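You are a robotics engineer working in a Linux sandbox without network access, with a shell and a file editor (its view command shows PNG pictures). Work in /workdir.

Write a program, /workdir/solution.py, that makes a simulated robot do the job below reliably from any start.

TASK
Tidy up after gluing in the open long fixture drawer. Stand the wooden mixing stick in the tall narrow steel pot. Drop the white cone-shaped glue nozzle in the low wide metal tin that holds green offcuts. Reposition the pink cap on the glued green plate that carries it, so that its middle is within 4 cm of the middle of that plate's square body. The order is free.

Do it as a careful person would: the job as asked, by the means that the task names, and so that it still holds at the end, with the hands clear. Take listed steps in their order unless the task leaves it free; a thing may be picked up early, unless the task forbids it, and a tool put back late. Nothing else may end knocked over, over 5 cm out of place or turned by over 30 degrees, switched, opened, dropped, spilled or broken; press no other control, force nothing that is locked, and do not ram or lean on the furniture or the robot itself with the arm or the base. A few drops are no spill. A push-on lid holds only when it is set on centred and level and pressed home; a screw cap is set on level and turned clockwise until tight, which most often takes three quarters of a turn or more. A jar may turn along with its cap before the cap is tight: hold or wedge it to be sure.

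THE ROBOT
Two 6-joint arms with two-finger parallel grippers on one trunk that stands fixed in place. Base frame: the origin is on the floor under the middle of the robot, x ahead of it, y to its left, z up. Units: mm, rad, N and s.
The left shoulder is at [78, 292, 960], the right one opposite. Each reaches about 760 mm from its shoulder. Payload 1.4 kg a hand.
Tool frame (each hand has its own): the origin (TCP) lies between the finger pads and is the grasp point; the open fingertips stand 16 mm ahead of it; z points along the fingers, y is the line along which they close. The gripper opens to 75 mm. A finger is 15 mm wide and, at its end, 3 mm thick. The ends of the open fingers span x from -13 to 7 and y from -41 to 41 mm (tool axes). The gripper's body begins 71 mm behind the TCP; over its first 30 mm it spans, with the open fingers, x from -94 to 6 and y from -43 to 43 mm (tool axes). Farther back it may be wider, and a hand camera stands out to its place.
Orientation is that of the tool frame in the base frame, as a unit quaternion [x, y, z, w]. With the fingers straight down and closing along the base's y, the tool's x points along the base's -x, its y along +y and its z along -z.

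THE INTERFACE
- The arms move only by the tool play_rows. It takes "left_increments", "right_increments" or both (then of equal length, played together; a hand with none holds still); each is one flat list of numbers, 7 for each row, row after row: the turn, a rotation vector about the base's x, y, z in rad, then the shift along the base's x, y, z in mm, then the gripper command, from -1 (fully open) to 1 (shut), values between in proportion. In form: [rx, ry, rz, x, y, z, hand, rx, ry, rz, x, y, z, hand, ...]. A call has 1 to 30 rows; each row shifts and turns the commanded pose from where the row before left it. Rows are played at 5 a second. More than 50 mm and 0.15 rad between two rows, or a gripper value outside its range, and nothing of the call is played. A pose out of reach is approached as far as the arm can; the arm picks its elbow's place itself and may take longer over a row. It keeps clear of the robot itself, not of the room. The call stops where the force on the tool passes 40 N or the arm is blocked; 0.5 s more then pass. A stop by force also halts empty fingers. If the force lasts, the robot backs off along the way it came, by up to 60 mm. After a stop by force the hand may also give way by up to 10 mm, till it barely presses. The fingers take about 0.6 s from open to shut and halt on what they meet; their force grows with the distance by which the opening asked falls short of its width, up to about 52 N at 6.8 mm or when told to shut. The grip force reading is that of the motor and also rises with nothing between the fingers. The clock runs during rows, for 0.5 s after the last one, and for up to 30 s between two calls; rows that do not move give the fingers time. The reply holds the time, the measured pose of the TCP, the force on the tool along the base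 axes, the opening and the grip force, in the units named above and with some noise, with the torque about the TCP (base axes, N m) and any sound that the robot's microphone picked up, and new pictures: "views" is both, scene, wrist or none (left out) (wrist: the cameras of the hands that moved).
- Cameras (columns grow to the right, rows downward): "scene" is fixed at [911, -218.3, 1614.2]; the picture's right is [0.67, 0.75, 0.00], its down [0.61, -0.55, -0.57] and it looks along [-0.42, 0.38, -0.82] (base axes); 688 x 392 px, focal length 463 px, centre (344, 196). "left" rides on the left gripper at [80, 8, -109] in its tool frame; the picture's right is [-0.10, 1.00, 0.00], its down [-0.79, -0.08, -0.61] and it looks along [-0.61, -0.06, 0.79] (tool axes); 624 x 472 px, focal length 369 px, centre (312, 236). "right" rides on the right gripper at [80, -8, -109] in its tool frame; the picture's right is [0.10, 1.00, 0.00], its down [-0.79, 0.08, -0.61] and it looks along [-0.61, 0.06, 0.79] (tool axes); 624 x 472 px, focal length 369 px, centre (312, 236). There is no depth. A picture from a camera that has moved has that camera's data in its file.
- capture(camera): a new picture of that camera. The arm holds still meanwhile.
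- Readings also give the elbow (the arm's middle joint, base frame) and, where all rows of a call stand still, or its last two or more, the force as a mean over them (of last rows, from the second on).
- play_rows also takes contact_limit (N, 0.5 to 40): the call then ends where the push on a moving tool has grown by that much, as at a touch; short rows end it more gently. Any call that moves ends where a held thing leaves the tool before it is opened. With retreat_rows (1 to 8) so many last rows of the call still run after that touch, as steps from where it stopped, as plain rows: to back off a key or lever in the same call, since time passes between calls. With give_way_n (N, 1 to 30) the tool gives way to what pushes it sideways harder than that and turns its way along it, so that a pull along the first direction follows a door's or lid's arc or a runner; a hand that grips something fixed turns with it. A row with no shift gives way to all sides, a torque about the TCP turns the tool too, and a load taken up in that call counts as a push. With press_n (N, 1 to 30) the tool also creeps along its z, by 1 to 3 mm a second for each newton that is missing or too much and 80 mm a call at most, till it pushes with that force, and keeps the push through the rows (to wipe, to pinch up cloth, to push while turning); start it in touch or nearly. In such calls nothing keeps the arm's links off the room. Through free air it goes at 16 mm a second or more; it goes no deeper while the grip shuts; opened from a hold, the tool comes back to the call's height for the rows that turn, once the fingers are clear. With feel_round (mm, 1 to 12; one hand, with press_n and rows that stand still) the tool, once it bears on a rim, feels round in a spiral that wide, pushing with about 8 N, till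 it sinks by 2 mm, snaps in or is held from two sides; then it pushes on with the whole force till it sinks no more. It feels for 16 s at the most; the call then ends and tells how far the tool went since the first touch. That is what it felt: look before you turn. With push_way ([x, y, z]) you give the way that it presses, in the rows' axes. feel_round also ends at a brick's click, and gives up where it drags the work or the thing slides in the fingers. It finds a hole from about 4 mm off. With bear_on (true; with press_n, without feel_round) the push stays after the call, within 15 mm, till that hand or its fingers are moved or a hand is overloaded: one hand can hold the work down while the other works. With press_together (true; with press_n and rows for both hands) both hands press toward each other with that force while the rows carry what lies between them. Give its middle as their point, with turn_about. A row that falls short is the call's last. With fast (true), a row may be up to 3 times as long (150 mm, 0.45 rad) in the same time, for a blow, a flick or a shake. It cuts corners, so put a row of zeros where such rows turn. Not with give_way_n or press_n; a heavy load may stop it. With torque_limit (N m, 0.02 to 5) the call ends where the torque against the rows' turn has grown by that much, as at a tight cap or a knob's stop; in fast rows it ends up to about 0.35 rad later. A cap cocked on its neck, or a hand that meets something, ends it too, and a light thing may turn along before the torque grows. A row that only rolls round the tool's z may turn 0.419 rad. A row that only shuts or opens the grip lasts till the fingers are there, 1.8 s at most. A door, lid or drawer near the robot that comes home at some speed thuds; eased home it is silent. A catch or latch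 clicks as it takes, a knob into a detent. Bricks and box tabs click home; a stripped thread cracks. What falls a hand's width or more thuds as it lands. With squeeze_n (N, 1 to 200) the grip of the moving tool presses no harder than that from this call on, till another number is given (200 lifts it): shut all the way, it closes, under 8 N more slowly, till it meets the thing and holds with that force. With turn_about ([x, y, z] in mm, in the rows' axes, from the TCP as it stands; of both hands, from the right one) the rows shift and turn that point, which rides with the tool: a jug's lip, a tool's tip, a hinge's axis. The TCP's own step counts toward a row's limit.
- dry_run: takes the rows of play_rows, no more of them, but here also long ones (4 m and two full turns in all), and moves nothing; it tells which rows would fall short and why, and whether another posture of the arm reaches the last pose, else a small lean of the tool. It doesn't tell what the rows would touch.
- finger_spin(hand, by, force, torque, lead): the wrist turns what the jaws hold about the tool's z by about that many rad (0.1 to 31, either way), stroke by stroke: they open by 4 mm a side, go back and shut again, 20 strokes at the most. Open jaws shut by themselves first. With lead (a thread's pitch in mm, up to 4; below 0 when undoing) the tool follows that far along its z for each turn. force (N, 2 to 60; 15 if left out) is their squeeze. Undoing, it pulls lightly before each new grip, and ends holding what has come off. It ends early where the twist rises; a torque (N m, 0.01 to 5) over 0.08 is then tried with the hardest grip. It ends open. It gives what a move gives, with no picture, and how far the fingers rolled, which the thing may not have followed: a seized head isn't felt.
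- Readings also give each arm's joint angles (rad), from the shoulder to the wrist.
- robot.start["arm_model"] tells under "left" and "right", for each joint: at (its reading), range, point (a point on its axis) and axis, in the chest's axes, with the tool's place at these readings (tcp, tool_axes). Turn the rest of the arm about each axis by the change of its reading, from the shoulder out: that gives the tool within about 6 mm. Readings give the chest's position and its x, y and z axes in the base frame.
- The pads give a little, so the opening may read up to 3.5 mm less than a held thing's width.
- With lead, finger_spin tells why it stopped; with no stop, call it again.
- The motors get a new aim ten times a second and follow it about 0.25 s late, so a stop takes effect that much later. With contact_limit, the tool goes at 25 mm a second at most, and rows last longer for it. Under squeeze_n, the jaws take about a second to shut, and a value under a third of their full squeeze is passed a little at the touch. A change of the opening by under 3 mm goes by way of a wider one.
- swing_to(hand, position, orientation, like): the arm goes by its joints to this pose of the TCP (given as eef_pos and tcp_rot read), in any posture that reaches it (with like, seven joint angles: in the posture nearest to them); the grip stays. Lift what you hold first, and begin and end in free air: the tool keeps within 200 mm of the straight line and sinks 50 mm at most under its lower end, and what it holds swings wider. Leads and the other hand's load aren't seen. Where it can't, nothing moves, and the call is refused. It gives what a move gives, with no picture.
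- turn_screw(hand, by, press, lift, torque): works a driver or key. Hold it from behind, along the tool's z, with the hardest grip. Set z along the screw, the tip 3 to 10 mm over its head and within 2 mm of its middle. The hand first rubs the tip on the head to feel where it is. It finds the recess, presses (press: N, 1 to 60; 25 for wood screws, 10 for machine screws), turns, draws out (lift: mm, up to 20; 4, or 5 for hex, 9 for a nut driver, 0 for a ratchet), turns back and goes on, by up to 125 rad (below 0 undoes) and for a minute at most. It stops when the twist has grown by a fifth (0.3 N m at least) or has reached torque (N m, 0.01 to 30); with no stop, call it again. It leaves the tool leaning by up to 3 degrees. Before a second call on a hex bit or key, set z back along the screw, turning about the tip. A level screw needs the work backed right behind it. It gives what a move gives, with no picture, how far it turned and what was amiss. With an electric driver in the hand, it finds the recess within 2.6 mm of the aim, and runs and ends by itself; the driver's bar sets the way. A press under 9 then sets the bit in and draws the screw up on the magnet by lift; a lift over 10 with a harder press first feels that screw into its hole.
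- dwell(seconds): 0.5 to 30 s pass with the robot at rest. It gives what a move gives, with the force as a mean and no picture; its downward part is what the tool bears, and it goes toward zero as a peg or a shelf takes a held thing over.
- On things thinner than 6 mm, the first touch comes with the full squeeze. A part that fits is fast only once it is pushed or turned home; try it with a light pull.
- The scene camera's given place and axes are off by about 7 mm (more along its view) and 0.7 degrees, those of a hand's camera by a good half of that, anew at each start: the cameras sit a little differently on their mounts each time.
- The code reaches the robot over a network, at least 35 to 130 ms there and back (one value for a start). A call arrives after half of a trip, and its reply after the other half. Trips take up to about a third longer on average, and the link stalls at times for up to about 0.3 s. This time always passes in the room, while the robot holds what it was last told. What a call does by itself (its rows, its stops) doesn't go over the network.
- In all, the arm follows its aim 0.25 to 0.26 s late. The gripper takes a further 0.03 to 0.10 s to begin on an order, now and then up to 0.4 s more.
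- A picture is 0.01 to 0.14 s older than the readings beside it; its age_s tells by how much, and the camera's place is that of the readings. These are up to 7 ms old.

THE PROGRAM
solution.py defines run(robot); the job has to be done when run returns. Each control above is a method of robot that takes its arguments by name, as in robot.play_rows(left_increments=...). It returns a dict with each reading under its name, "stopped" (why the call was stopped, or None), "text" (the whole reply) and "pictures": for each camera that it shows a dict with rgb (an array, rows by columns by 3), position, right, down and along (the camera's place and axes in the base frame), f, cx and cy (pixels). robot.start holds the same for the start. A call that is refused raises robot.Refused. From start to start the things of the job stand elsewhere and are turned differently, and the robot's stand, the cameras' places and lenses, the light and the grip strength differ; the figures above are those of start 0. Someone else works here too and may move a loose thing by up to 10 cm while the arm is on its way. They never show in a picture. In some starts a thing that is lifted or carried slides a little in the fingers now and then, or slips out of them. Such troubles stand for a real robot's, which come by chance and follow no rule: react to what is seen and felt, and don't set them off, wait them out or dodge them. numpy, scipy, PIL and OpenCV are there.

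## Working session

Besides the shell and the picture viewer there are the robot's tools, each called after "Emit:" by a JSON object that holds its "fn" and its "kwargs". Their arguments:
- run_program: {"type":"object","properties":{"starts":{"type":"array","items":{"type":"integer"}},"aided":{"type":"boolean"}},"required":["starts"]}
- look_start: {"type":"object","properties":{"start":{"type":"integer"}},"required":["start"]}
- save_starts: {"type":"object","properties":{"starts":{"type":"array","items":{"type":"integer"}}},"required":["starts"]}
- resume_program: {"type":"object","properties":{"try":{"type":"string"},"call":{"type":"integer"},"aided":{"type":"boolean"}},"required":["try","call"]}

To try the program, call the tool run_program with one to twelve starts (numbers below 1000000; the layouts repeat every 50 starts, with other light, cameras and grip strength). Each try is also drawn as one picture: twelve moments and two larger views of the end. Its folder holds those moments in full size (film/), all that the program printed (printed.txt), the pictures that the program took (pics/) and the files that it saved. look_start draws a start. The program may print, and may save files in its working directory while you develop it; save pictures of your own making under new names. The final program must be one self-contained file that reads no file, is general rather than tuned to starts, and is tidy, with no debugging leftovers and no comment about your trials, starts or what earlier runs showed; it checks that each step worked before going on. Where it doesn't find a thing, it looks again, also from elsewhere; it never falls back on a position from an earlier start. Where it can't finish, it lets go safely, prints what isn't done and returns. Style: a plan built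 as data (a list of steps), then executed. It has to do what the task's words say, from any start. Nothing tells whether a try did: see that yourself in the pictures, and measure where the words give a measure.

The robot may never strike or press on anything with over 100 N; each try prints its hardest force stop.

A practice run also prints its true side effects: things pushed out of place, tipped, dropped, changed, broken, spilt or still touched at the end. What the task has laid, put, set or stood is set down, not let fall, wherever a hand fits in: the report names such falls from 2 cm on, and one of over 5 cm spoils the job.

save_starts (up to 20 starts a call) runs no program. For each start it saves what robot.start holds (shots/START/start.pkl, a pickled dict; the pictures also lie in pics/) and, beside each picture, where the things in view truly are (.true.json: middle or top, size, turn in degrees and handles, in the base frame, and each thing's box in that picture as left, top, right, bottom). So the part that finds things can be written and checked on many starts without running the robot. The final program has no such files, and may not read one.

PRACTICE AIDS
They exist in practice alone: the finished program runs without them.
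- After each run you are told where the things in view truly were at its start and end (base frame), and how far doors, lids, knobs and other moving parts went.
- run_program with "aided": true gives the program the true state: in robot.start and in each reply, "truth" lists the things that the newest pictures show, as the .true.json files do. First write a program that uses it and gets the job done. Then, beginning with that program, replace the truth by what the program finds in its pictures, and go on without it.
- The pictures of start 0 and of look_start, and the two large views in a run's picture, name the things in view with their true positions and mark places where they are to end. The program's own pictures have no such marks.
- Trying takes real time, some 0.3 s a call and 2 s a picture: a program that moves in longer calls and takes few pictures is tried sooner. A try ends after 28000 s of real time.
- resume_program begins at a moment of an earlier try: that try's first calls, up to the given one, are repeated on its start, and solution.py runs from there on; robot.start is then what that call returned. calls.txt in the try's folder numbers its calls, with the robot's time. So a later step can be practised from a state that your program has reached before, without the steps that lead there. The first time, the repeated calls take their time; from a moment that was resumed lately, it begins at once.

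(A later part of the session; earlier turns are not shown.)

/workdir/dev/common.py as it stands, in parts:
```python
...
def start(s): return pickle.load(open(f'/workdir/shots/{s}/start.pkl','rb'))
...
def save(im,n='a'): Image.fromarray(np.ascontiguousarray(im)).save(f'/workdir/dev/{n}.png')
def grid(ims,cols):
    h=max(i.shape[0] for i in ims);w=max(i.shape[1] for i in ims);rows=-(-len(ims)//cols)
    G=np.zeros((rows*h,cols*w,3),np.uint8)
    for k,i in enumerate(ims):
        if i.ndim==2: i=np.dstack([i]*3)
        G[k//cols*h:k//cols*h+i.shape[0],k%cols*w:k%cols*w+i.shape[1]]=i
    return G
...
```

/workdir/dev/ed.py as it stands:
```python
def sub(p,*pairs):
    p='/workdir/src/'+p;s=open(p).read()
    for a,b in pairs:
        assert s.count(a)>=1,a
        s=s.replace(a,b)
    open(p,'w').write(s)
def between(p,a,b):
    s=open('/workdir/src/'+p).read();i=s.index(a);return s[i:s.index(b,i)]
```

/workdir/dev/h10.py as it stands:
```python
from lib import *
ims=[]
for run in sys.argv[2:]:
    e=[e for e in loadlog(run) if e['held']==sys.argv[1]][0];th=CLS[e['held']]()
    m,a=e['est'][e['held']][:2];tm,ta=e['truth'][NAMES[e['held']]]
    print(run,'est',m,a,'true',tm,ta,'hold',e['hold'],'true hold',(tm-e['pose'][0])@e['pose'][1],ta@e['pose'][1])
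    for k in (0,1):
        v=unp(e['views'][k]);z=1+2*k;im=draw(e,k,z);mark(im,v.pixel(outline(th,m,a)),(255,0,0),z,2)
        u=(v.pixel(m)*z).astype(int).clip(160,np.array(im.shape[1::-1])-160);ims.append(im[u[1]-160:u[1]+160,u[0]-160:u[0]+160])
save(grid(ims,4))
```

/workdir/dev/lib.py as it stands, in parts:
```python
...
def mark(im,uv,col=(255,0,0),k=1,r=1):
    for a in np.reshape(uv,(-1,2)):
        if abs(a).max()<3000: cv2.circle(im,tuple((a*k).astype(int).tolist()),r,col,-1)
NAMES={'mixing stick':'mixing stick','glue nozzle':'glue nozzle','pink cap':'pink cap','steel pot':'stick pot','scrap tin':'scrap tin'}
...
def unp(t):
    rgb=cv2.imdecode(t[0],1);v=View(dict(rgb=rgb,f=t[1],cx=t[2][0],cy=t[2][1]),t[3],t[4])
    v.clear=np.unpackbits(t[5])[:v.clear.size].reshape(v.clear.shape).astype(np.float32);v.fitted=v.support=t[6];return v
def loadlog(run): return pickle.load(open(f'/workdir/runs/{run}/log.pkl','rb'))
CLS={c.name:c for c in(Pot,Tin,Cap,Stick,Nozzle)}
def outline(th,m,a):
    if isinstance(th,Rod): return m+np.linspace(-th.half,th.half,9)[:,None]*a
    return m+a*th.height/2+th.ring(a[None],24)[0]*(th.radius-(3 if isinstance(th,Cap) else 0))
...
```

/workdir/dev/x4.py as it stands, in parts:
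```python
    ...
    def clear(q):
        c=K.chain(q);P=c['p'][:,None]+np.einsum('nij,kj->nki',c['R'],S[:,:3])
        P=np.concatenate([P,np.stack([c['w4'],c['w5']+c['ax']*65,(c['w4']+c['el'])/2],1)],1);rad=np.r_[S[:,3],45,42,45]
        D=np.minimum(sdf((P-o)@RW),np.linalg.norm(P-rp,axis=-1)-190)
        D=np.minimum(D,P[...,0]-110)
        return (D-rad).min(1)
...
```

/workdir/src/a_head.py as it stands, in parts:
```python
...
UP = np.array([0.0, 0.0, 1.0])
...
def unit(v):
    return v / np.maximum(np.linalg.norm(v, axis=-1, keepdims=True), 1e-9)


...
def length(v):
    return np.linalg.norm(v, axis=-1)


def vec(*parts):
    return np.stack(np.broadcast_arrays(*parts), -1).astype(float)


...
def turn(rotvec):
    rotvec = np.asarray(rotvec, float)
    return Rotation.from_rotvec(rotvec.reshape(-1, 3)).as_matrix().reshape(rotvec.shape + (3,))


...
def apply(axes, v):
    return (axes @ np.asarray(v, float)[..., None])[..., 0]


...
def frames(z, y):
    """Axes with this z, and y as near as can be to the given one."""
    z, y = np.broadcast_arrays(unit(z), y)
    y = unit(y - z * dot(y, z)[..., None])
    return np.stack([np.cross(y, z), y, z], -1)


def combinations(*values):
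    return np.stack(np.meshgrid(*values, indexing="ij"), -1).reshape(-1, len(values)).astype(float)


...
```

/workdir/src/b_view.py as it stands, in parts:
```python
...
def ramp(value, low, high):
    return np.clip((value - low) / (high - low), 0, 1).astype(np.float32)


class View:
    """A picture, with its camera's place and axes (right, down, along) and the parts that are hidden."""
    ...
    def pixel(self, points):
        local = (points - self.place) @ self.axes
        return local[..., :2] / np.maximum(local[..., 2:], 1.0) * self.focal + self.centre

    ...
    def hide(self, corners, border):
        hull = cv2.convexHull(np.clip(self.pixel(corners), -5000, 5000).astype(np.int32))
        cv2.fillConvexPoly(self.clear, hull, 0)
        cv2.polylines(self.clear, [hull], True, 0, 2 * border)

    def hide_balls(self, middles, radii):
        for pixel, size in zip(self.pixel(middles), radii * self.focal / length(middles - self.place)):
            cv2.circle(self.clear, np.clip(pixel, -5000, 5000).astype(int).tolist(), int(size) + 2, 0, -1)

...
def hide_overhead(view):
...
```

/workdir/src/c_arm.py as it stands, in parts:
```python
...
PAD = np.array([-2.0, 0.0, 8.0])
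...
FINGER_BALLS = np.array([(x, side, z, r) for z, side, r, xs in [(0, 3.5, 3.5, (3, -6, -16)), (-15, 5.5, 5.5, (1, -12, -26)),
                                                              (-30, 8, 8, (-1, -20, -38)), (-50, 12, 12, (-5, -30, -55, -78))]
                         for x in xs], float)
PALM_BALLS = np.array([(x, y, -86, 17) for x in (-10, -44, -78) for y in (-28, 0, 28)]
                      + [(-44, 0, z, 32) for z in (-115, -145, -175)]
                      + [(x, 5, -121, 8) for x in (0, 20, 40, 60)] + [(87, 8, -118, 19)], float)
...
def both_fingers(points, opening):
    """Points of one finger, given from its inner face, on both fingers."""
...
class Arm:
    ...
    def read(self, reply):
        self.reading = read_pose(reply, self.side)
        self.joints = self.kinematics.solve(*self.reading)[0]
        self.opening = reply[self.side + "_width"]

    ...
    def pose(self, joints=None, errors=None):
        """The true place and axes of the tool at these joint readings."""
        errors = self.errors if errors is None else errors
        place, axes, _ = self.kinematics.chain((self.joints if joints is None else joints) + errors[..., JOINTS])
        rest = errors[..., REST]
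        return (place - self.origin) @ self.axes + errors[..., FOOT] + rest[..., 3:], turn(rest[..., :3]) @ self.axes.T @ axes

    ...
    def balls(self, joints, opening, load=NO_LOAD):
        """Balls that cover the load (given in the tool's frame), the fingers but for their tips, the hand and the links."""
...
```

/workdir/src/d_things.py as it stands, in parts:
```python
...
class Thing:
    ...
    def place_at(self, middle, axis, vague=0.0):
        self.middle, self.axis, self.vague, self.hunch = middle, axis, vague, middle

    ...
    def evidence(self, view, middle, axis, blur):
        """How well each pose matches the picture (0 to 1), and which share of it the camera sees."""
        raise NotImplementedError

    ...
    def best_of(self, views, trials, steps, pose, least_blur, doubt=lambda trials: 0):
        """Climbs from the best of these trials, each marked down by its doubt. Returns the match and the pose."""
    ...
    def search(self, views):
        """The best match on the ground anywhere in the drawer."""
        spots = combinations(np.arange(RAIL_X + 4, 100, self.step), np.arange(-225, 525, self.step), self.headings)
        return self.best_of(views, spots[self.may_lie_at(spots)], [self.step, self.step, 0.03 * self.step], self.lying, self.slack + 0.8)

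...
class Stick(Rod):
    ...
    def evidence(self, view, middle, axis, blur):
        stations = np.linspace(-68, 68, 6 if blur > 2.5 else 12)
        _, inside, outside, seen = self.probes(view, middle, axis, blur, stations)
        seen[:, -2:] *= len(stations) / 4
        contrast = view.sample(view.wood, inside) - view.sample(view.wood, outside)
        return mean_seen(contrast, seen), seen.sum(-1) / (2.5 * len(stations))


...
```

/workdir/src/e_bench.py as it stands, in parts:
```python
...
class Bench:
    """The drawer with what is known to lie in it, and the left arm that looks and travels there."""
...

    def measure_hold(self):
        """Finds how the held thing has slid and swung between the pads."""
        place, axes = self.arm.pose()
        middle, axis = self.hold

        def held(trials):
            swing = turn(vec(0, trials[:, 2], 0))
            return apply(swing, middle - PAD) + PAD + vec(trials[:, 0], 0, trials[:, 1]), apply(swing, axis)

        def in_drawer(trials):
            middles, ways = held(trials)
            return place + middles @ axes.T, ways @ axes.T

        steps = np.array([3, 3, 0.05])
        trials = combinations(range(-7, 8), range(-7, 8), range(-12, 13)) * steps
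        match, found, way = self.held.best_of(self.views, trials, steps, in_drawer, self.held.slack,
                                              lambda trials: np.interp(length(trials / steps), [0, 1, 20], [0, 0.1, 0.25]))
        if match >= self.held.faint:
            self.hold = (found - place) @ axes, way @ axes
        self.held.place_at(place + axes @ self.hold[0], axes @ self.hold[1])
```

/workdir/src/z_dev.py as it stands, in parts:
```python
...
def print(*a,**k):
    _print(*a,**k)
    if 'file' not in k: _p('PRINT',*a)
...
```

```bash
cd /workdir/dev; export OMP_NUM_THREADS=1 OPENBLAS_NUM_THREADS=1; python h10.py "mixing stick" 012_start5 012_start6 015_start1 015_start13 | tr -s ' '; for r in 012_start5 012_start6 015_start1 015_start13; do grep -B3 -A3 "measure_hold mixing" ../runs/$r/dev.txt | tr -s ' ' | cut -c1-140; echo; done
```

```text
012_start5 est [-222.78 -130.87 941.36] [-0.01 -0.04 -1. ] true [-227.19 -142.42 933. ] [0. 0. 1.] hold (array([29.37, -0. , 29.09]), array([0.99, 0. , 0.14])) true hold [39.79 -0.12 18.4 ] [-0.98 -0.01 -0.18]
012_start6 est [-178.86 -209.07 915.11] [-0.03 -0.01 -1. ] true [-182.14 -205.35 928. ] [ 0.11 -0.14 0.98] hold (array([50.83, -0. , 27.94]), array([ 0.95, -0. , 0.32])) true hold [40.28 -0.61 19.05] [-0.99 -0.03 -0.16]
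015_start1 est [-139.33 -182.86 939.46] [-0.02 -0.01 -1. ] true [-141.43 -182.02 932. ] [ 0.1 -0.12 0.99] hold (array([30.94, -0. , 14.95]), array([0.99, 0. , 0.15])) true hold [38.63 -0.94 14.15] [-1. -0.02 0. ]
015_start13 est [-160.71 -212.12 920.06] [-0.11 0.14 -0.98] true [-163.76 -206.26 930. ] [ 0.07 -0.16 0.98] hold (array([-51.22, -0. , 31.93]), array([-0.99, 0. , 0.15])) true hold [-43.99 0.96 22.49] [ 0.99 0.05 -0.15]
[124 243] TRUE moved mixing stick [ -77.3 -105.6 808. ] -> [ -86.5 -103.5 810. ] [ 0. -1. -0.]
[124 243] grip 0 -> 6.7
[126 246] put [-229.7 -152.8 882.4] z [0.37, 0.91, -0.17] axis [-0.0, 0.0, -1.0] gap 31 room 40 0.0s
[133 262] measure_hold mixing stick 2 0.69 err [ 4.4 11.6 8.4] 2deg 0.2s
[133 262] look 15 NOFIT [-232 -153 975]
[133 262] put [-234.4 -164.5 874.2] z [0.37, 0.92, -0.14] axis [0.0, 0.0, -1.0] gap 27 room 32 0.0s
[140 273] miss [-0.1 0.8 0.3 -1.7 -1.6 -1.7] [ 2.3 -1.3 -5.7]

[ 77 168] miss [-0.1 0.2 0.9 -0.9 0. -0.2] [-1.7 0.6 -5.2]
[ 78 171] grip 0 -> 6.7
[ 80 174] put [-192.1 -189.5 882.7] z [0.58, -0.75, -0.32] axis [-0.11, 0.11, -0.99] gap 31 room 40 0.0s
[ 82 181] measure_hold mixing stick 2 0.60 err [ 3.3 -3.7 -12.9] 10deg 0.3s
[ 82 181] look 10 NOFIT [-184 -200 972]
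[ 82 181] search_nearby steel pot 2 0.34 err [2.8 3.5 0.5] 0deg 0.2s
[ 82 181] put [-200.9 -196.5 897.7] z [0.58, -0.69, -0.43] axis [0.0, 0.16, -0.99] gap 24 room 61 0.0s
[ 84 185] measure_hold mixing stick 2 0.73 err [ 4.8 -6. -12.5] 9deg 0.3s
[ 84 185] look 11 NOFIT [-201 -211 989]
[ 84 185] put [-204.5 -191.5 895.9] z [0.59, -0.71, -0.39] axis [-0.0, 0.16, -0.99] gap 22 room 53 0.0s
[ 91 196] miss [-0.1 -0.1 -0.1 0.4 -0.2 -0.6] [-0.1 0.5 1. ]

[ 81 247] grip 0 -> 6.9
[ 82 249] miss [-0. -0.9 -0.6 -0.1 -0.3 -0.1] [ 5.1 0.3 13.5]
[ 83 251] put [-156.3 -161.9 881.3] z [0.61, -0.78, -0.16] axis [-0.11, 0.11, -0.99] gap 35 room 31 0.0s
[ 85 258] measure_hold mixing stick 2 0.53 err [ 2.1 -0.8 7.5] 9deg 0.3s
[ 85 258] look 14 sup 0 fits 13 [-145 -174 972]
[ 85 258] put [-165. -153.4 873.8] z [0.61, -0.78, -0.15] axis [-0.0, 0.0, -1.0] gap 26 room 28 0.0s
[ 87 261] measure_hold mixing stick 2 0.68 err [ 1.7 -1.1 7.9] 7deg 0.3s
[ 87 261] look 15 sup 0 fits 13 [-165 -153 965]
[ 87 261] put [-165.1 -153.3 873.1] z [0.61, -0.78, -0.13] axis [0.0, 0.0, -1.0] gap 23 room 25 0.0s
[ 92 270] miss [ 0.1 0.5 0.1 0.3 0.1 -0.1] [-1.1 -1.2 -4.9]

[ 63 173] miss [ 0.1 -0.1 0.6 -0.4 0.3 -0.2] [-1.3 0.1 -2.1]
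[ 64 175] grip 0 -> 7.3
[ 66 179] put [-173.3 -186.9 886.4] z [0.36, -0.88, -0.31] axis [-0.11, 0.11, -0.99] gap 24 room 38 0.0s
[ 68 185] measure_hold mixing stick 2 0.45 err [ 3.1 -5.9 -9.9] 3deg 0.3s
[ 68 185] look 13 sup 0 fits 12 [-164 -199 979]
[ 68 185] search_nearby steel pot 2 0.09 err [5.5 5.3 0.5] 0deg 0.2s
[ 68 185] put [-177.2 -175.9 898.3] z [0.36, -0.88, -0.29] axis [-0.11, 0.11, -0.99] gap 37 room 37 0.0s
```

View /workdir/dev/a.png

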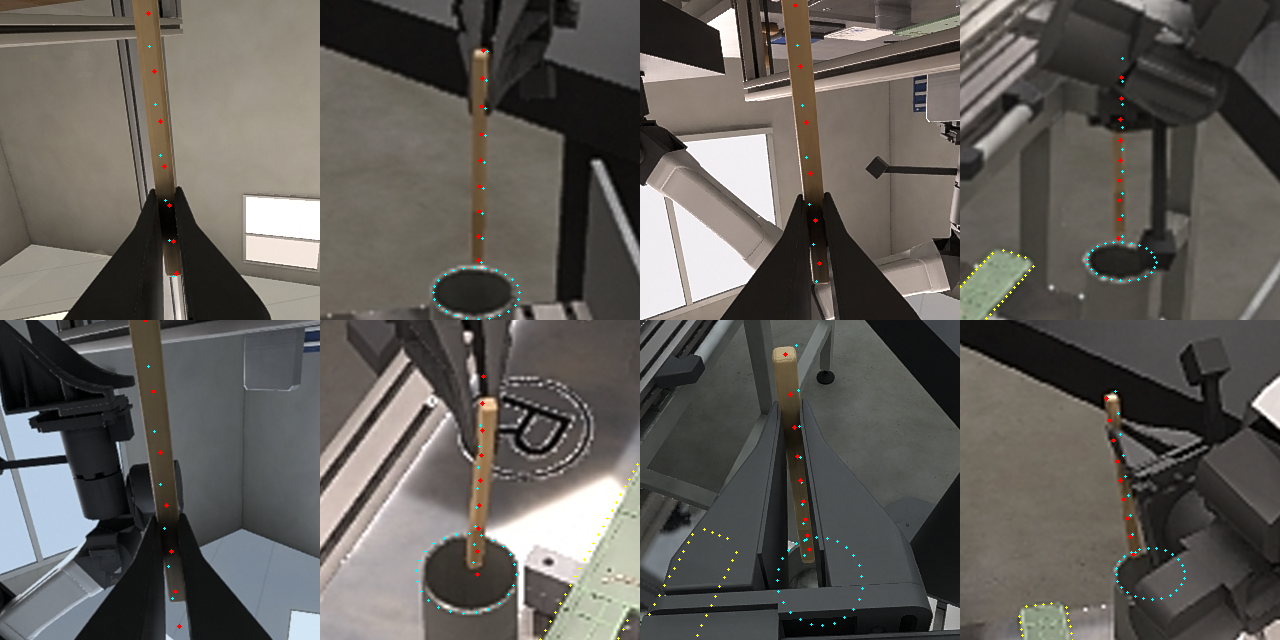

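```bash
cd /workdir/dev; export OMP_NUM_THREADS=1 OPENBLAS_NUM_THREADS=1; cat > j2.py <<'E'
from lib import *
import os,re
def views_of(e):
    w,s=[unp(t) for t in e['views']];P,R=e['pose']
    w.clear[:]=1;w.clear[int(0.74*len(w.clear)):]=0
    for piece in ([(6, 0, 16), (5, 4, 16), (6, 9, -12), (6, 0, -50), (-9, 0, 14), (-60, 0, -50)],[(6, 9, -12), (6, 28, -55), (6, 0, -55)]):
        for f in np.split(both_fingers(piece,e['opening']),2): w.hide(P+f@R.T,5)
    hide_overhead(w)
    old=s.clear.copy();s.clear[:]=1
    th=CLS[e['held']]();load=th.balls(*e['est'][e['held']][:2]);s.hide_balls(load[:,:3],load[:,3]+5);s.clear=np.maximum(old,1-s.clear)
    loc=np.r_[both_fingers(FINGER_BALLS,e['opening']),PALM_BALLS];s.hide_balls(P+loc[:,:3]@R.T,loc[:,3])
    return [w,s]
def measure(th,views,pose,hold,blur,dead,slope,across):
    place,axes=pose;middle,axis=hold
    def held(trials):
        swing = turn(vec(0, trials[:, 2], 0))
        return apply(swing, middle - PAD+trials[:,:1]*axis+trials[:,1:2]*np.cross(axis,[0,1,0])) + PAD , apply(swing, axis)
    def in_drawer(trials):
        middles, ways = held(trials)
        return place + middles @ axes.T, ways @ axes.T
    steps = np.array([3, across, 0.05])
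    trials = combinations(range(-7, 8), range(-5, 6), range(-12, 13)) * steps
    match, found, way = th.best_of(views, trials, steps, in_drawer, blur, lambda trials: np.interp(length(trials / steps), [0, 1, 20], [0, dead, dead+slope]))
    return match,(found-place)@axes,way@axes
if __name__=='__main__':
  name=sys.argv[1]
  for d in sorted(glob.glob('/workdir/runs/01[2-9]_*')):
    run=os.path.basename(d)
    if not os.path.exists(d+'/dev.txt') or run=='013_start24': continue
    txt=open(d+'/dev.txt').read()
    L=loadlog(run);i,e=[(i,e) for i,e in enumerate(L) if e['held']==name][0]
    g=[l for l in txt.split('\n') if '] grasp' in l and int(l[1:4])<e['n']][-1]
    m=np.array(re.search(r'hold \[(.*?)\]',g)[1].split(),float);z=np.array(eval(re.search(r'z (\[.*?\])',g)[1]));y=np.array(eval(re.search(r'y (\[.*?\])',g)[1]));R=frames(z,y)
    th=CLS[name]()
    if name=='pink cap': a=unit(UP@R*[1,0,1])
    else:
        a=unit(L[i-1]['est'][name][1]@R*[1,0,1]);a=a*np.sign(a@(m-PAD))
    V=views_of(e);tm=(e['truth'][NAMES[name]][0]-e['pose'][0])@e['pose'][1]
    out=[]
    for cfg in eval(sys.argv[2]):
        o=''
        for sw,sl in((0,0),(0.25,0),(-0.25,0),(0,12)):
            S=turn(np.array([0,sw,0]));h=(S@(m-PAD+sl*a)+PAD,S@a)
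            sc,m2,a2=measure(th,V,e['pose'],h,*cfg)
            if sc<th.faint: m2,a2=h
            k=getattr(th,'half',0)
            o+=('%.2f '%sc if sw==sl==0 else '')+'%2.0f/%2.0f '%(length(m2+k*a2-m-k*a),np.degrees(np.arccos(min(a2@a,1))))
        out.append(o)
    print(run[:3],run[9:].ljust(2),'true-plan',np.round((tm-m)[[0,2]]),'|'.join(out),flush=True)
E
python j2.py "mixing stick" "[(1.6,.1,.15,3),(4,.1,.15,1.2),(3,.15,.2,1)]" > o1.txt & python j2.py "pink cap" "[(1.2,.1,.15,3),(4,.1,.15,3),(3,.15,.3,3)]" > o2.txt; wait; cat o1.txt o2.txt
```

```text
012 2  true-plan [-1.  3.] 0.44  1/ 1  3/ 2  3/ 3  3/ 2 |0.55  1/ 0  4/ 1  4/ 1  4/ 0 |0.45  0/ 0  4/ 0 29/14  4/ 1 
012 21 true-plan [2. 6.] 0.69  8/ 0  7/ 1  8/ 0  9/ 1 |0.67  6/ 1  5/ 1  6/ 1 12/ 2 |0.58  5/ 0  6/ 1  7/ 0 11/ 2 
012 3  true-plan [-2. -0.] 0.60  5/ 1  5/ 1  5/ 1  5/ 1 |0.70  2/ 0  6/ 1  6/ 1  6/ 1 |0.63  0/ 0  5/ 0  5/ 0  5/ 0 
012 5  true-plan [ 1. -1.] 0.62 12/ 2 11/ 3 12/ 2 12/ 1 |0.64  0/ 0  9/ 0 10/ 1  6/ 0 |0.57  0/ 0  7/ 0 29/14  7/ 0 
012 6  true-plan [1. 1.] 0.55 25/ 9 25/ 9 25/11 25/ 9 |0.60 21/ 7 19/ 6 25/10 27/10 |0.52 22/ 8 22/ 8 23/ 9 25/ 9 
012 8  true-plan [-2.  3.] 0.63  7/ 0  6/ 1  7/ 0  7/ 0 |0.67  7/ 0  7/ 0  8/ 0  7/ 0 |0.58  6/ 0  8/ 0  7/ 0  6/ 0 
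013 11 true-plan [-5. -1.] 0.55  6/ 2  6/ 2  6/ 2  6/ 2 |0.68  0/ 0 10/ 2 11/ 2 11/ 1 |0.61  0/ 0  3/ 2  3/ 2 12/ 0 
013 14 true-plan [3. 1.] 0.60  1/ 0  1/ 1  1/ 1 12/ 0 |0.65  0/ 0  4/ 0  3/ 0 12/ 0 |0.62  0/ 0  5/ 1  5/ 0 12/ 0 
013 18 true-plan [1. 3.] 0.37 10/ 2 10/ 2 10/ 2 10/ 2 |0.43  6/ 1  8/ 2  7/ 1  8/ 2 |0.32  9/ 3 10/ 3 10/ 1  9/ 3 
013 5  true-plan [2. 0.] 0.63 11/ 2 11/ 2 12/ 1 11/ 2 |0.61  9/ 0 10/ 0 10/ 1  9/ 1 |0.54  0/ 0  7/ 0 29/14  8/ 1 
013 9  true-plan [ 1. -1.] 0.61  1/ 0  4/ 0  4/ 1 12/ 1 |0.63  2/ 1  4/ 1  3/ 1  6/ 0 |0.58  0/ 0  3/ 0  3/ 0 12/ 0 
015 1  true-plan [-1.  3.] 0.54 18/ 9 18/ 8 18/ 9 20/ 7 |0.58 24/ 8 24/ 8 29/14 19/ 8 |0.47 15/ 7 18/ 8 29/14 21/ 8 
015 10 true-plan [ 1. -0.] 0.57  0/ 0  3/ 2  2/ 2  3/ 2 |0.64  0/ 0  3/ 0  3/ 0  4/ 0 |0.61  0/ 0  2/ 2  1/ 0  6/ 2 
015 12 true-plan [-3. -1.] 0.71  1/ 0  1/ 0  1/ 0  1/ 0 |0.77  0/ 0  3/ 1  3/ 0  3/ 0 |0.74  0/ 0  1/ 1  2/ 1  2/ 1 
015 13 true-plan [-1.  4.] 0.45 15/ 1 15/ 2 15/ 1 15/ 2 |0.45 10/ 1 10/ 1 10/ 1 16/ 4 |0.39  0/ 0 13/ 3 11/ 2 13/ 3 
012 2  true-plan [-2.  4.] 0.52  2/ 1  2/ 2  7/ 9  7/ 9 |0.68  4/ 3  8/37  8/ 3  6/ 2 |0.61  2/ 1  7/ 3  6/ 4  7/ 3 
012 21 true-plan [-5. -1.] 0.30  5/ 0  5/ 0  7/16  6/ 1 |0.62  5/ 1  5/ 1  5/ 1  5/ 1 |0.53  5/ 1  5/ 1  5/ 1  5/ 1 
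012 3  true-plan [0. 0.] 0.50  0/ 1  3/ 4  3/ 4  3/ 4 |0.64  2/ 5  2/ 5  2/ 5  2/ 5 |0.56  0/ 0  1/ 5  1/ 5  1/ 5 
012 5  true-plan [-2.  3.] 0.38  5/ 3  5/ 3  5/ 3  5/ 3 |0.64  7/ 3  8/ 3  8/ 3  8/ 3 |0.47  2/ 3  6/ 3  3/ 3  6/ 3 
012 6  true-plan [-5.  2.] 0.45  6/ 4  5/ 3  6/ 4  5/ 4 |0.55  5/ 4  4/ 4  6/ 5  5/ 4 |0.48  4/ 3  5/ 3  5/ 3  4/ 3 
012 8  true-plan [0. 5.] 0.24  5/ 7  5/ 7  5/ 7  5/ 7 |0.50  6/ 7  6/ 7  5/ 7  6/ 7 |0.30  5/ 7  6/ 7  5/ 7  5/ 7 
013 11 true-plan [-6.  4.] 0.48  8/ 3 12/13 12/13 12/13 |0.66  9/ 4  9/ 4  9/ 4  9/ 4 |0.49  3/ 2  9/ 4 11/15  9/ 4 
013 14 true-plan [ 2. -2.] 0.63  1/ 4  1/ 4  1/ 4  1/ 4 |0.70  1/ 4  4/19  2/ 6  1/ 4 |0.62  0/ 3  3/19  0/ 4  0/ 4 
013 18 true-plan [-1.  5.] 0.21  6/ 9  1/14  6/ 9 12/ 0 |0.42  6/ 9  6/ 9  6/ 9  6/ 9 |0.30  5/ 9  5/ 9  5/ 9  4/ 9 
013 5  true-plan [-1.  4.] 0.24  2/ 4  4/ 3  3/ 3  2/ 3 |0.51  9/ 3  6/ 3  4/ 3  5/ 4 |0.39  2/ 3  5/ 7  2/ 3  2/ 4 
013 9  true-plan [0. 2.] 0.35  2/10  2/10  2/10  2/10 |0.52  3/ 9  3/10  4/14  4/14 |0.42  3/ 9  2/ 9  4/13  3/ 9 
015 1  true-plan [-3.  2.] 0.25  3/11  4/11  4/12  4/11 |0.37  4/11  4/11  4/12  4/12 |0.32  0/ 0  4/ 6  4/12  3/11 
015 10 true-plan [-1. -0.] 0.55  3/ 3  3/ 3  3/ 4  3/ 3 |0.77  1/ 0  1/14  3/ 4  2/ 1 |0.69  1/ 0  1/14  3/ 4  2/ 2 
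015 12 true-plan [1. 2.] 0.32  3/ 5  4/ 5  4/ 5  4/ 5 |0.54  6/ 5  7/ 5  6/ 5  5/ 5 |0.43  3/ 5  3/ 5  3/ 5  3/ 5 
015 13 true-plan [-0.  3.] 0.58  1/ 1  2/ 2  3/ 2  3/ 2 |0.78  0/ 0  2/ 2  3/ 3  2/ 2 |0.72  0/ 0  3/ 2  3/ 3  3/ 2 Traceback (most recent call last):
  File "/workdir/dev/j2.py", line 31, in <module>
    L=loadlog(run);i,e=[(i,e) for i,e in enumerate(L) if e['held']==name][0]
                       ~~~~~~~~~~~~~~~~~~~~~~~~~~~~~~~~~~~~~~~~~~~~~~~~~~^^^
IndexError: list index out of range
Traceback (most recent call last):
  File "/workdir/dev/j2.py", line 31, in <module>
    L=loadlog(run);i,e=[(i,e) for i,e in enumerate(L) if e['held']==name][0]
                       ~~~~~~~~~~~~~~~~~~~~~~~~~~~~~~~~~~~~~~~~~~~~~~~~~~^^^
IndexError: list index out of range
```

```bash
cd /workdir/dev; export OMP_NUM_THREADS=1 OPENBLAS_NUM_THREADS=1; python - <<'E'
s=open('j2.py').read()
a=s.index('def measure');b=s.index("if __name__")
s=s[:a]+'''def measure(th,views,pose,hold,blur,dead,slope,across):
    place,axes=pose;middle,axis=hold
    def held(trials):
        swing = turn(vec(0, trials[:, 2], trials[:,4]))
        return apply(swing, middle - PAD+trials[:,:1]*axis+trials[:,1:2]*np.cross(axis,[0,1,0])) + PAD +vec(0,trials[:,3],0), apply(swing, axis)
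    def in_drawer(trials):
        middles, ways = held(trials)
        return place + middles @ axes.T, ways @ axes.T
    steps = np.array([3, across, 0.05,1.5,0.02])
    trials = combinations(range(-6, 7,2), range(-4, 5,2), range(-12, 13),[-1,0,1],[-1,0,1]) * steps
    match, found, way = th.best_of(views, trials, steps, in_drawer, blur, lambda trials: np.interp(length((trials / steps)[:,:3]), [0, 1, 20], [0, dead, dead+slope])+0.01*length((trials/steps)[:,3:]))
    return match,(found-place)@axes*[1,0,1],unit(way@axes*[1,0,1])
'''+s[b:]
s=s.replace("L=loadlog(run);i,e=[(i,e) for i,e in enumerate(L) if e['held']==name][0]","L=loadlog(run)\n    if not any(e['held']==name for e in L): continue\n    i,e=[(i,e) for i,e in enumerate(L) if e['held']==name][0]")
open('j3.py','w').write(s)
E
python j3.py "mixing stick" "[(1.6,.05,.15,1.2),(3,.05,.2,1.2)]" > o1.txt & python j3.py "glue nozzle" "[(1.2,.05,.15,1.2),(3,.05,.2,1.2)]" > o2.txt; wait; cat o1.txt o2.txt
```

```text
012 2  true-plan [-1.  3.] 0.46  2/ 2  1/ 1  2/ 2  2/ 2 |0.50  1/ 0  4/ 0  2/ 2  5/ 1 
012 21 true-plan [2. 6.] 0.72  6/ 0  6/ 1  7/ 0  7/ 0 |0.70  4/ 1  4/ 1 13/ 2 11/ 2 
012 3  true-plan [-2. -0.] 0.65  5/ 0  6/ 0  6/ 0  6/ 0 |0.70  5/ 0  6/ 1  6/ 0  8/ 0 
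012 5  true-plan [ 1. -1.] 0.67 17/ 4  8/ 1 17/ 6  8/ 0 |0.75  0/ 0  2/ 2  3/ 0  2/ 0 
012 6  true-plan [1. 1.] 0.60 27/11 27/11 28/12 35/11 |0.63 22/ 9 20/ 7 23/ 9 20/ 7 
012 8  true-plan [-2.  3.] 0.66  5/ 1  3/ 2  8/ 1  4/ 1 |0.70  5/ 1  4/ 1  5/ 0  5/ 0 
013 11 true-plan [-5. -1.] 0.61  4/ 1  4/ 1  4/ 2  5/ 1 |0.63  0/ 0  3/ 1  3/ 2 10/ 2 
013 14 true-plan [3. 1.] 0.68  1/ 0  4/ 1  4/ 1  5/ 0 |0.68  1/ 0  5/ 0  5/ 0  6/ 0 
013 18 true-plan [1. 3.] 0.40 10/ 2 10/ 3 10/ 2 10/ 2 |0.44  0/ 0  9/ 3 10/ 2 10/ 2 
013 5  true-plan [2. 0.] 0.68 16/ 4  6/ 0 15/ 3 16/ 4 |0.72  2/ 1  1/ 2  2/ 1  1/ 1 
013 9  true-plan [ 1. -1.] 0.63  4/ 0  4/ 0  4/ 0  6/ 1 |0.62  3/ 0  3/ 0  3/ 0  8/ 0 
015 1  true-plan [-1.  3.] 0.61 21/ 8 21/ 8 18/ 8 16/ 7 |0.62 13/ 7 23/ 8 29/14 21/ 8 
015 10 true-plan [ 1. -0.] 0.61  3/ 2  3/ 2  3/ 1  3/ 2 |0.66  0/ 0  0/ 0  0/ 0  0/ 0 
015 12 true-plan [-3. -1.] 0.77  1/ 0  1/ 0  1/ 0  1/ 0 |0.78  0/ 0  0/ 0  2/ 1  3/ 0 
015 13 true-plan [-1.  4.] 0.47  1/ 0 11/ 1 10/ 0 10/ 1 |0.51  9/ 3  9/ 3  6/ 3 10/ 3 
015 24 true-plan [-2.  1.] 0.65  3/ 1  3/ 1  3/ 1  3/ 1 |0.68  5/ 0  3/ 1  5/ 0  5/ 0 
015 4  true-plan [-2. -1.] 0.23 23/10 25/12 26/10 25/10 |0.24 22/ 9 24/10 29/14 20/ 8 
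015 7  true-plan [ 0. -2.] 0.61  2/ 0  1/ 2  1/ 2  1/ 2 |0.62  1/ 0  5/ 1  6/ 1 11/ 0 
012 2  true-plan [ 3. -4.] 0.38  2/ 0 12/ 5  5/ 1  4/ 2 |0.43  1/ 0 33/27 20/14  8/ 5 
012 21 true-plan [ 1. -3.] 0.08  1/ 0 20/14 20/14 12/ 0 |0.12 17/12  9/ 6 25/17 23/15 
012 3  true-plan [1. 1.] 0.07  0/ 0 20/14 20/14 12/ 0 |0.11  6/ 1 20/15 15/12 11/ 0 
012 5  true-plan [1. 4.] 0.22  0/ 0 19/14 20/14 37/25 |0.30 44/27 20/15 43/26 45/27 
012 6  true-plan [ 6. -3.] 0.26 19/12  7/ 6 20/12 15/ 8 |0.32 31/20 22/17 22/16  3/ 5 
012 8  true-plan [-1.  0.] 0.14  0/ 0 19/14 21/13 12/ 0 |0.14  6/ 0 20/15 24/15 10/ 1 
013 11 true-plan [ 0. -2.] 0.17  5/ 1 20/14 34/22  5/ 3 |0.19  3/ 2 26/19 33/22 38/25 
013 14 true-plan [-5. -2.] 0.03  0/ 0 20/14 20/14 12/ 0 |0.13  6/ 3  7/ 5 32/22 22/ 8 
013 18 true-plan [ 1. -0.] 0.08  0/ 0 17/13 21/15 21/15 |0.28  0/ 0  8/ 5 26/18 10/ 6 
013 5  true-plan [ 5. -2.] 0.27  0/ 0 19/14 20/14 12/ 5 |0.35 32/19 33/21 35/23 36/24 
013 9  true-plan [ 2. -3.] 0.15  1/ 1 16/13  8/ 1 17/ 8 |0.23  3/ 2 14/11 19/15  7/ 5 
015 1  true-plan [ 3. -2.] 0.06  0/ 0 20/14 20/14 12/ 0 |0.04  0/ 0 20/14 20/14 12/ 0 
015 10 true-plan [ 1. -4.] 0.02  0/ 0 20/14 20/14 12/ 0 |0.04  0/ 0 20/14 20/14 12/ 0 
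015 12 true-plan [5. 8.] 0.00  0/ 0 20/14 20/14 12/ 0 |0.00  0/ 0 20/14 20/14 12/ 0 
015 13 true-plan [4. 6.] 0.12 11/ 6 20/14  9/ 7 10/ 5 |0.14  8/ 6 20/14 20/14 12/ 0 
015 24 true-plan [-0. -3.] 0.09  0/ 0 20/14 20/14 12/ 0 |0.07  0/ 0 20/14 20/14 12/ 0 
015 4  true-plan [ 3. -2.] 0.18 13/ 5 12/ 5 17/ 9 13/ 5 |0.23 15/ 8 21/15 47/30 12/ 1 
015 7  true-plan [7. 4.] 0.10  2/ 1 20/14 20/14 11/ 0 |0.14 29/12  8/ 7 20/14 12/ 0 
```

```bash
cd /workdir/dev; export OMP_NUM_THREADS=1 OPENBLAS_NUM_THREADS=1; cat > j4.py <<'E'
from j3 import *
name='mixing stick';ims=[]
for run in sys.argv[1:]:
    txt=open('/workdir/runs/'+run+'/dev.txt').read()
    L=loadlog(run);i,e=[(i,e) for i,e in enumerate(L) if e['held']==name][0]
    g=[l for l in txt.split('\n') if '] grasp' in l and int(l[1:4])<e['n']][-1]
    m=np.array(re.search(r'hold \[(.*?)\]',g)[1].split(),float);z=np.array(eval(re.search(r'z (\[.*?\])',g)[1]));y=np.array(eval(re.search(r'y (\[.*?\])',g)[1]));R=frames(z,y)
    th=CLS[name]();a=unit(L[i-1]['est'][name][1]@R*[1,0,1]);a=a*np.sign(a@(m-PAD))
    V=views_of(e);P,R=e['pose'];sc,m2,a2=measure(th,V,e['pose'],(m,a),3,.05,.2,1.2)
    print(run,m,a,m2,a2,'cam',V[1].place,'y',R[:,1],'plane angle',np.degrees(np.arcsin(unit(P-V[1].place)@R[:,1])))
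    for v in V: print([np.round(th.evidence(v,(P+R@mm)[None],(R@aa)[None],3),2).ravel() for mm,aa in((m,a),(m2,a2))])
    v=V[1];z=4;im=cv2.resize(v.rgb,None,fx=z,fy=z,interpolation=cv2.INTER_CUBIC);im[cv2.resize(v.clear,None,fx=z,fy=z)<.5]//=2
    mark(im,v.pixel(outline(th,P+R@m,R@a)),(0,255,0),z,2);mark(im,v.pixel(outline(th,P+R@m2,R@a2)),(255,0,0),z,2)
    u=(v.pixel(P+R@m)*z).astype(int).clip(200,np.array(im.shape[1::-1])-200);ims.append(im[u[1]-200:u[1]+200,u[0]-200:u[0]+200])
save(grid(ims,3))
E
python j4.py 012_start6 015_start1 015_start4
```

```text
012_start6 [38.9  0.  18.1] [0.99 0.   0.17] [46.75  0.   29.03] [ 0.95 -0.    0.32] cam [-613.38  815.92 1578.09] y [ 0.78  0.62 -0.03] plane angle -12.72523733494647
[array([0.98, 0.13], dtype=float32), array([0.97, 0.4 ], dtype=float32)]
[array([0.36, 0.5 ], dtype=float32), array([0.87, 0.63], dtype=float32)]
015_start1 [40.  -0.  11.3] [ 1.  0. -0.] [40.34  0.   15.25] [ 0.99 -0.    0.11] cam [ 106.76 -676.49 1562.13] y [ 0.79  0.62 -0.03] plane angle 8.995485438593263
[array([0.95, 0.27], dtype=float32), array([0.96, 0.27], dtype=float32)]
[array([0.75, 0.43], dtype=float32), array([0.61, 0.67], dtype=float32)]
015_start4 [-42.6  -0.   19.6] [-0.98  0.    0.17] [-39.86   0.    29.64] [-0.94  0.    0.33] cam [  18.37  379.13 1601.29] y [ 0.99 -0.12  0.02] plane angle -11.770097974644374
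[array([0.95, 0.17], dtype=float32), array([0.98, 0.1 ], dtype=float32)]
[array([0.39, 0.3 ], dtype=float32), array([0.16, 0.62], dtype=float32)]
```

View /workdir/dev/a.png

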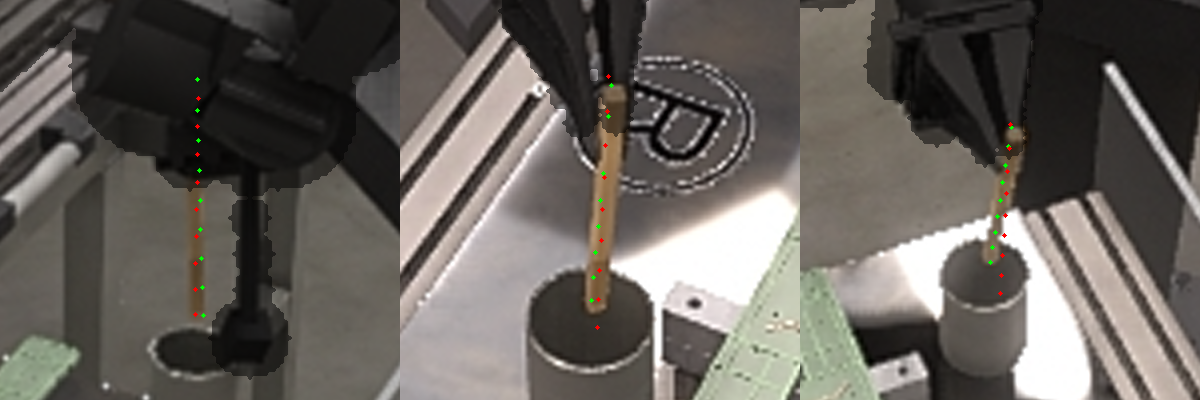

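```bash
cd /workdir/dev; export OMP_NUM_THREADS=1 OPENBLAS_NUM_THREADS=1; cat > j5.py <<'E'
from j3 import *
N=combinations(*[(-4,-2,0,2,4)]*3)
for name in ("mixing stick","pink cap","glue nozzle"):
  print(name)
  for d in sorted(glob.glob('/workdir/runs/01[2-9]_*')):
    run=os.path.basename(d)
    if not os.path.exists(d+'/dev.txt') or run=='013_start24': continue
    txt=open(d+'/dev.txt').read();L=loadlog(run)
    if not any(e['held']==name for e in L): continue
    i,e=[(i,e) for i,e in enumerate(L) if e['held']==name][0]
    g=[l for l in txt.split('\n') if '] grasp' in l and int(l[1:4])<e['n']][-1]
    m=np.array(re.search(r'hold \[(.*?)\]',g)[1].split(),float);z=np.array(eval(re.search(r'z (\[.*?\])',g)[1]));y=np.array(eval(re.search(r'y (\[.*?\])',g)[1]));R=frames(z,y)
    th=CLS[name]()
    if name=='pink cap': a=unit(UP@R*[1,0,1])
    else: a=unit(L[i-1]['est'][name][1]@R*[1,0,1]);a=a*np.sign(a@(m-PAD))
    V=views_of(e);P,R=e['pose'];o=''
    for sw in (0,.2,-.2,.45,-.45):
        S=turn(np.array([0,sw,0]));mm,aa=S@(m-PAD)+PAD,S@a
        for v in V:
            g,s=th.evidence(v,P+R@mm+N,np.tile(R@aa,(len(N),1)),th.slack+.5);k=(g*ramp(s,0.05,0.15)).argmax()
            o+='%2.0f'%(g[k]*100)+('/%2.0f '%(s[62]*100) if sw==0 else ' ')
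        o+='|'
    print(run[1:3],run[9:].ljust(2),o)
E
python j5.py
```

```text
mixing stick
12 2  93/ 7 52/85 | 0 14 |90  9 | 0 14 |97 21 |
12 21 98/27 85/75 |98 19 |99 23 |90 25 |99  1 |
12 3  80/17 84/73 |83 13 |96 20 | 0 17 |89 85 |
12 5  91/33 90/70 |91 72 |91 55 |91 20 |87 33 |
12 6  100/27 91/56 |100 58 |100 78 |99  5 |99 60 |
12 8  89/27 87/70 |88 27 |87 36 |83  7 |83  9 |
13 11 62/12 73/87 |81  8 |100  9 | 0  4 |100 14 |
13 14 99/37 68/91 |99  9 |98 11 |99 12 |86  4 |
13 18 90/ 9 46/60 | 0 17 |91 34 | 0  8 |91 64 |
13 5  91/33 89/70 |92 68 |92 58 |91 17 |86 31 |
13 9  96/27 64/89 |96 10 |94  8 |94  5 |92 11 |
15 1  97/27 84/42 |97 57 |96 51 |95  0 |95 30 |
15 10 96/28 61/65 |93  9 |95 11 |92  6 |91  6 |
15 12 99/37 87/81 |98 10 |99  7 |96 21 |97 -2 |
15 13 94/14 76/49 |94 38 |99 62 | 0 19 |96 66 |
15 24 88/30 72/90 |88 11 |88  6 |84 14 |68  4 |
15 4  100/17 43/30 |93 18 |100 49 | 0 12 |100  0 |
15 7  86/27 61/86 |85 10 |84 12 |84 14 |73  3 |
pink cap
12 2  63/94 64/78 |24 68 |59 67 |37 67 |31 62 |
12 21 51/50 88/51 |15 88 |10 88 |12 77 | 6 81 |
12 3  51/94 73/57 |20 73 |67 70 |56 67 |38 58 |
12 5  20/50 76/68 |29 64 |39 59 |18 35 |23 43 |
12 6  47/91 53/56 |21 52 |27 46 |63 22 |19 44 |
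12 8  14/50 76/72 |26 57 |49 70 |18 36 |32 46 |
13 11 53/91 52/79 |31 41 |34 55 |32 37 |23 50 |
13 14 44/91 76/68 |17 81 |68 58 |45 69 |30 37 |
13 18 16/50 79/68 |16 64 |36 69 |14 38 |25 44 |
13 5  16/50 71/69 |32 63 |51 54 |22 33 |24 46 |
13 9  16/50 71/81 |20 68 |41 75 |16 74 |25 78 |
15 1  28/50 93/49 |18 91 |38 91 |19 43 |14 77 |
15 10 17/80 77/86 |22 84 |38 77 |29 86 |22 77 |
15 12 19/50 87/56 |23 92 |53 77 |20 61 |38 61 |
15 13 63/94 79/61 |22 76 |69 80 |16 71 |41 67 |
15 24 42/51 60/53 |20 51 |73 57 |52 45 |36 48 |
15 4  36/87 69/65 |19 80 |57 74 |39 78 |24 73 |
15 7  50/76 55/52 |31 69 |39 42 |29 46 |24 43 |
glue nozzle
12 2  86/60  1/ 0 |81  0 |92  0 |97  0 |57  0 |
12 21 24/70  1/ 8 |28  2 |33  0 |19  8 |37  0 |
12 3  20/60 40/16 |19 12 |20  1 |16  1 |20  1 |
12 5  54/70  0/ 0 |54  0 |66  0 |41  2 |63  0 |
12 6  73/70 27/29 |54  3 |70  0 |48  5 |64  0 |
12 8  41/60  0/ 0 |39  0 |42  0 |41 20 |33  0 |
13 11 47/60 64/48 |57 25 |45 14 |51 28 |45  0 |
13 14 17/51 15/50 | 4  0 |37 10 | 0  0 |23 17 |
13 18 38/60  0/ 6 |40  1 |36  0 |28  1 |35  0 |
13 5  61/70  0/ 0 |61  0 |67  0 |54  4 |46  0 |
13 9  51/60 14/12 |47  2 |50  1 |41  5 |51  0 |
15 1   7/60 61/66 | 8 41 | 8 12 | 6  3 |11  5 |
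15 10 11/60 83/29 |10 38 |15  0 | 5 12 |14  1 |
15 12  1/70  0/ 0 | 0  5 | 1  0 | 0  8 | 1  1 |
15 13 24/60 23/30 |25  1 |27 76 |18  5 |28  0 |
15 24  8/60 56/70 | 8 51 |10 33 |11  7 |10  8 |
15 4  43/60  4/ 1 |41 11 |50  2 |31 20 |43  0 |
15 7  45/40 45/ 0 |35  0 |45 26 |15  1 |43 23 |
```

```bash
cd /workdir/dev; export OMP_NUM_THREADS=1 OPENBLAS_NUM_THREADS=1; python - <<'E'
from ed import *
s=open('/workdir/src/e_bench.py').read()
a=s.index("    def measure_hold")
s=s[:a]+'''    def measure_hold(self):
        """Notes that the held thing has slid or swung between the pads, where the scene camera clearly shows so."""
        (place, axes), (middle, axis), thing, view = self.arm.pose(), self.hold, self.held, self.views[1]

        def slipped(trials):
            swing = turn(vec(0, trials[:, 2], 0))
            slid = middle - PAD + trials[:, :1] * axis + trials[:, 1:2] * np.cross(axis, [0, 1, 0])
            return place + (apply(swing, slid) + PAD) @ axes.T, apply(swing, axis) @ axes.T

        def showing(middle, axis):
            about = middle + combinations(*[range(-4, 5, 2)] * 3)
            good, seen = thing.evidence(view, about, np.tile(axis, (len(about), 1)), thing.slack + 0.5)
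            return (good * ramp(seen, 0.1, 0.3)).max()

        steps, expected = np.array([3, 1.5, 0.05]), (place + axes @ middle, axes @ axis)
        trials = combinations(range(-7, 8), range(-4, 5), range(-24, 25)) * steps
        _, *found = thing.best_of([view], trials, steps, slipped, thing.slack + 0.5, lambda trials: 0.006 * length(trials / steps))
        thing.place_at(*(found if showing(*found) > showing(*expected) + 0.25 else expected))
        self.hold = (thing.middle - place) @ axes, thing.axis @ axes


'''
open('/workdir/src/e_bench.py','w').write(s)
E
cat > j6.py <<'E'
from j3 import *
from types import SimpleNamespace as NS
for name in ("mixing stick","pink cap","glue nozzle"):
  print(name)
  for d in sorted(glob.glob('/workdir/runs/01[2-9]_*')):
    run=os.path.basename(d)
    if not os.path.exists(d+'/dev.txt') or run=='013_start24': continue
    txt=open(d+'/dev.txt').read();L=loadlog(run)
    if not any(e['held']==name for e in L): continue
    i,e=[(i,e) for i,e in enumerate(L) if e['held']==name][0]
    g=[l for l in txt.split('\n') if '] grasp' in l and int(l[1:4])<e['n']][-1]
    m=np.array(re.search(r'hold \[(.*?)\]',g)[1].split(),float);z=np.array(eval(re.search(r'z (\[.*?\])',g)[1]));y=np.array(eval(re.search(r'y (\[.*?\])',g)[1]));R=frames(z,y)
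    th=CLS[name]()
    if name=='pink cap': a=unit(UP@R*[1,0,1])
    else: a=unit(L[i-1]['est'][name][1]@R*[1,0,1]);a=a*np.sign(a@(m-PAD))
    V=views_of(e);P,R=e['pose'];o=''
    for sw in (0,.2,-.2,.6,-.6)[:5 if name=='mixing stick' else 1]:
        S=turn(np.array([0,sw,0]));b=NS(arm=NS(pose=lambda:e['pose']),hold=(S@(m-PAD)+PAD,S@a),held=th,views=V);Bench.measure_hold(b);k=getattr(th,'half',0)
        o+='%2.0f '%length(b.hold[0]+k*b.hold[1]-m-k*a)
    print(run[1:3],run[9:].ljust(2),o,end='| ')
  print()
E
python j6.py
cat > j7.py <<'E'
from lib import *
pic=start(int(sys.argv[1]))['pictures']['scene'];v=View(pic)
save(np.vstack([v.rgb,np.repeat((v.green*255).astype(np.uint8)[...,None],3,2)]))
E
python j7.py 118
```

```text
mixing stick
12 2   0  1  1  1  1 | 12 21  0  7  8  7  7 | 12 3   0  5  5  5  5 | 12 5   0 23 14 21 16 | 12 6   0 27 23 27 27 | 12 8   0  7  8  8  7 | 13 11  0  9  6 10  9 | 13 14  0  5  5  5  5 | 13 18  0 10 23 10 69 | 13 5   0 23 14 15 17 | 13 9   0  3  3  3  3 | 15 1   0 24 24 24 24 | 15 10  0  4  4  4  2 | 15 12  0  1  1  1  1 | 15 13  0 16 16 16 17 | 15 24  0  4  4  3  4 | 15 4   0 23 23 69 69 | 15 7   0  1  1  1  1 | 
pink cap
12 2   0 | 12 21  0 | 12 3   0 | 12 5   0 | 12 6   0 | 12 8   0 | 13 11  0 | 13 14  0 | 13 18  0 | 13 5   0 | 13 9   0 | 15 1   0 | 15 10  0 | 15 12  0 | 15 13  0 | 15 24  0 | 15 4   0 | 15 7   0 | 
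glue nozzle
12 2   0 | 12 21  0 | 12 3   0 | 12 5   0 | 12 6   0 | 12 8   0 | 13 11  0 | 13 14  0 | 13 18  0 | 13 5   0 | 13 9   0 | 15 1   0 | 15 10  0 | 15 12  0 | 15 13  7 | 15 24  0 | 15 4   0 | 15 7   0 | 
```

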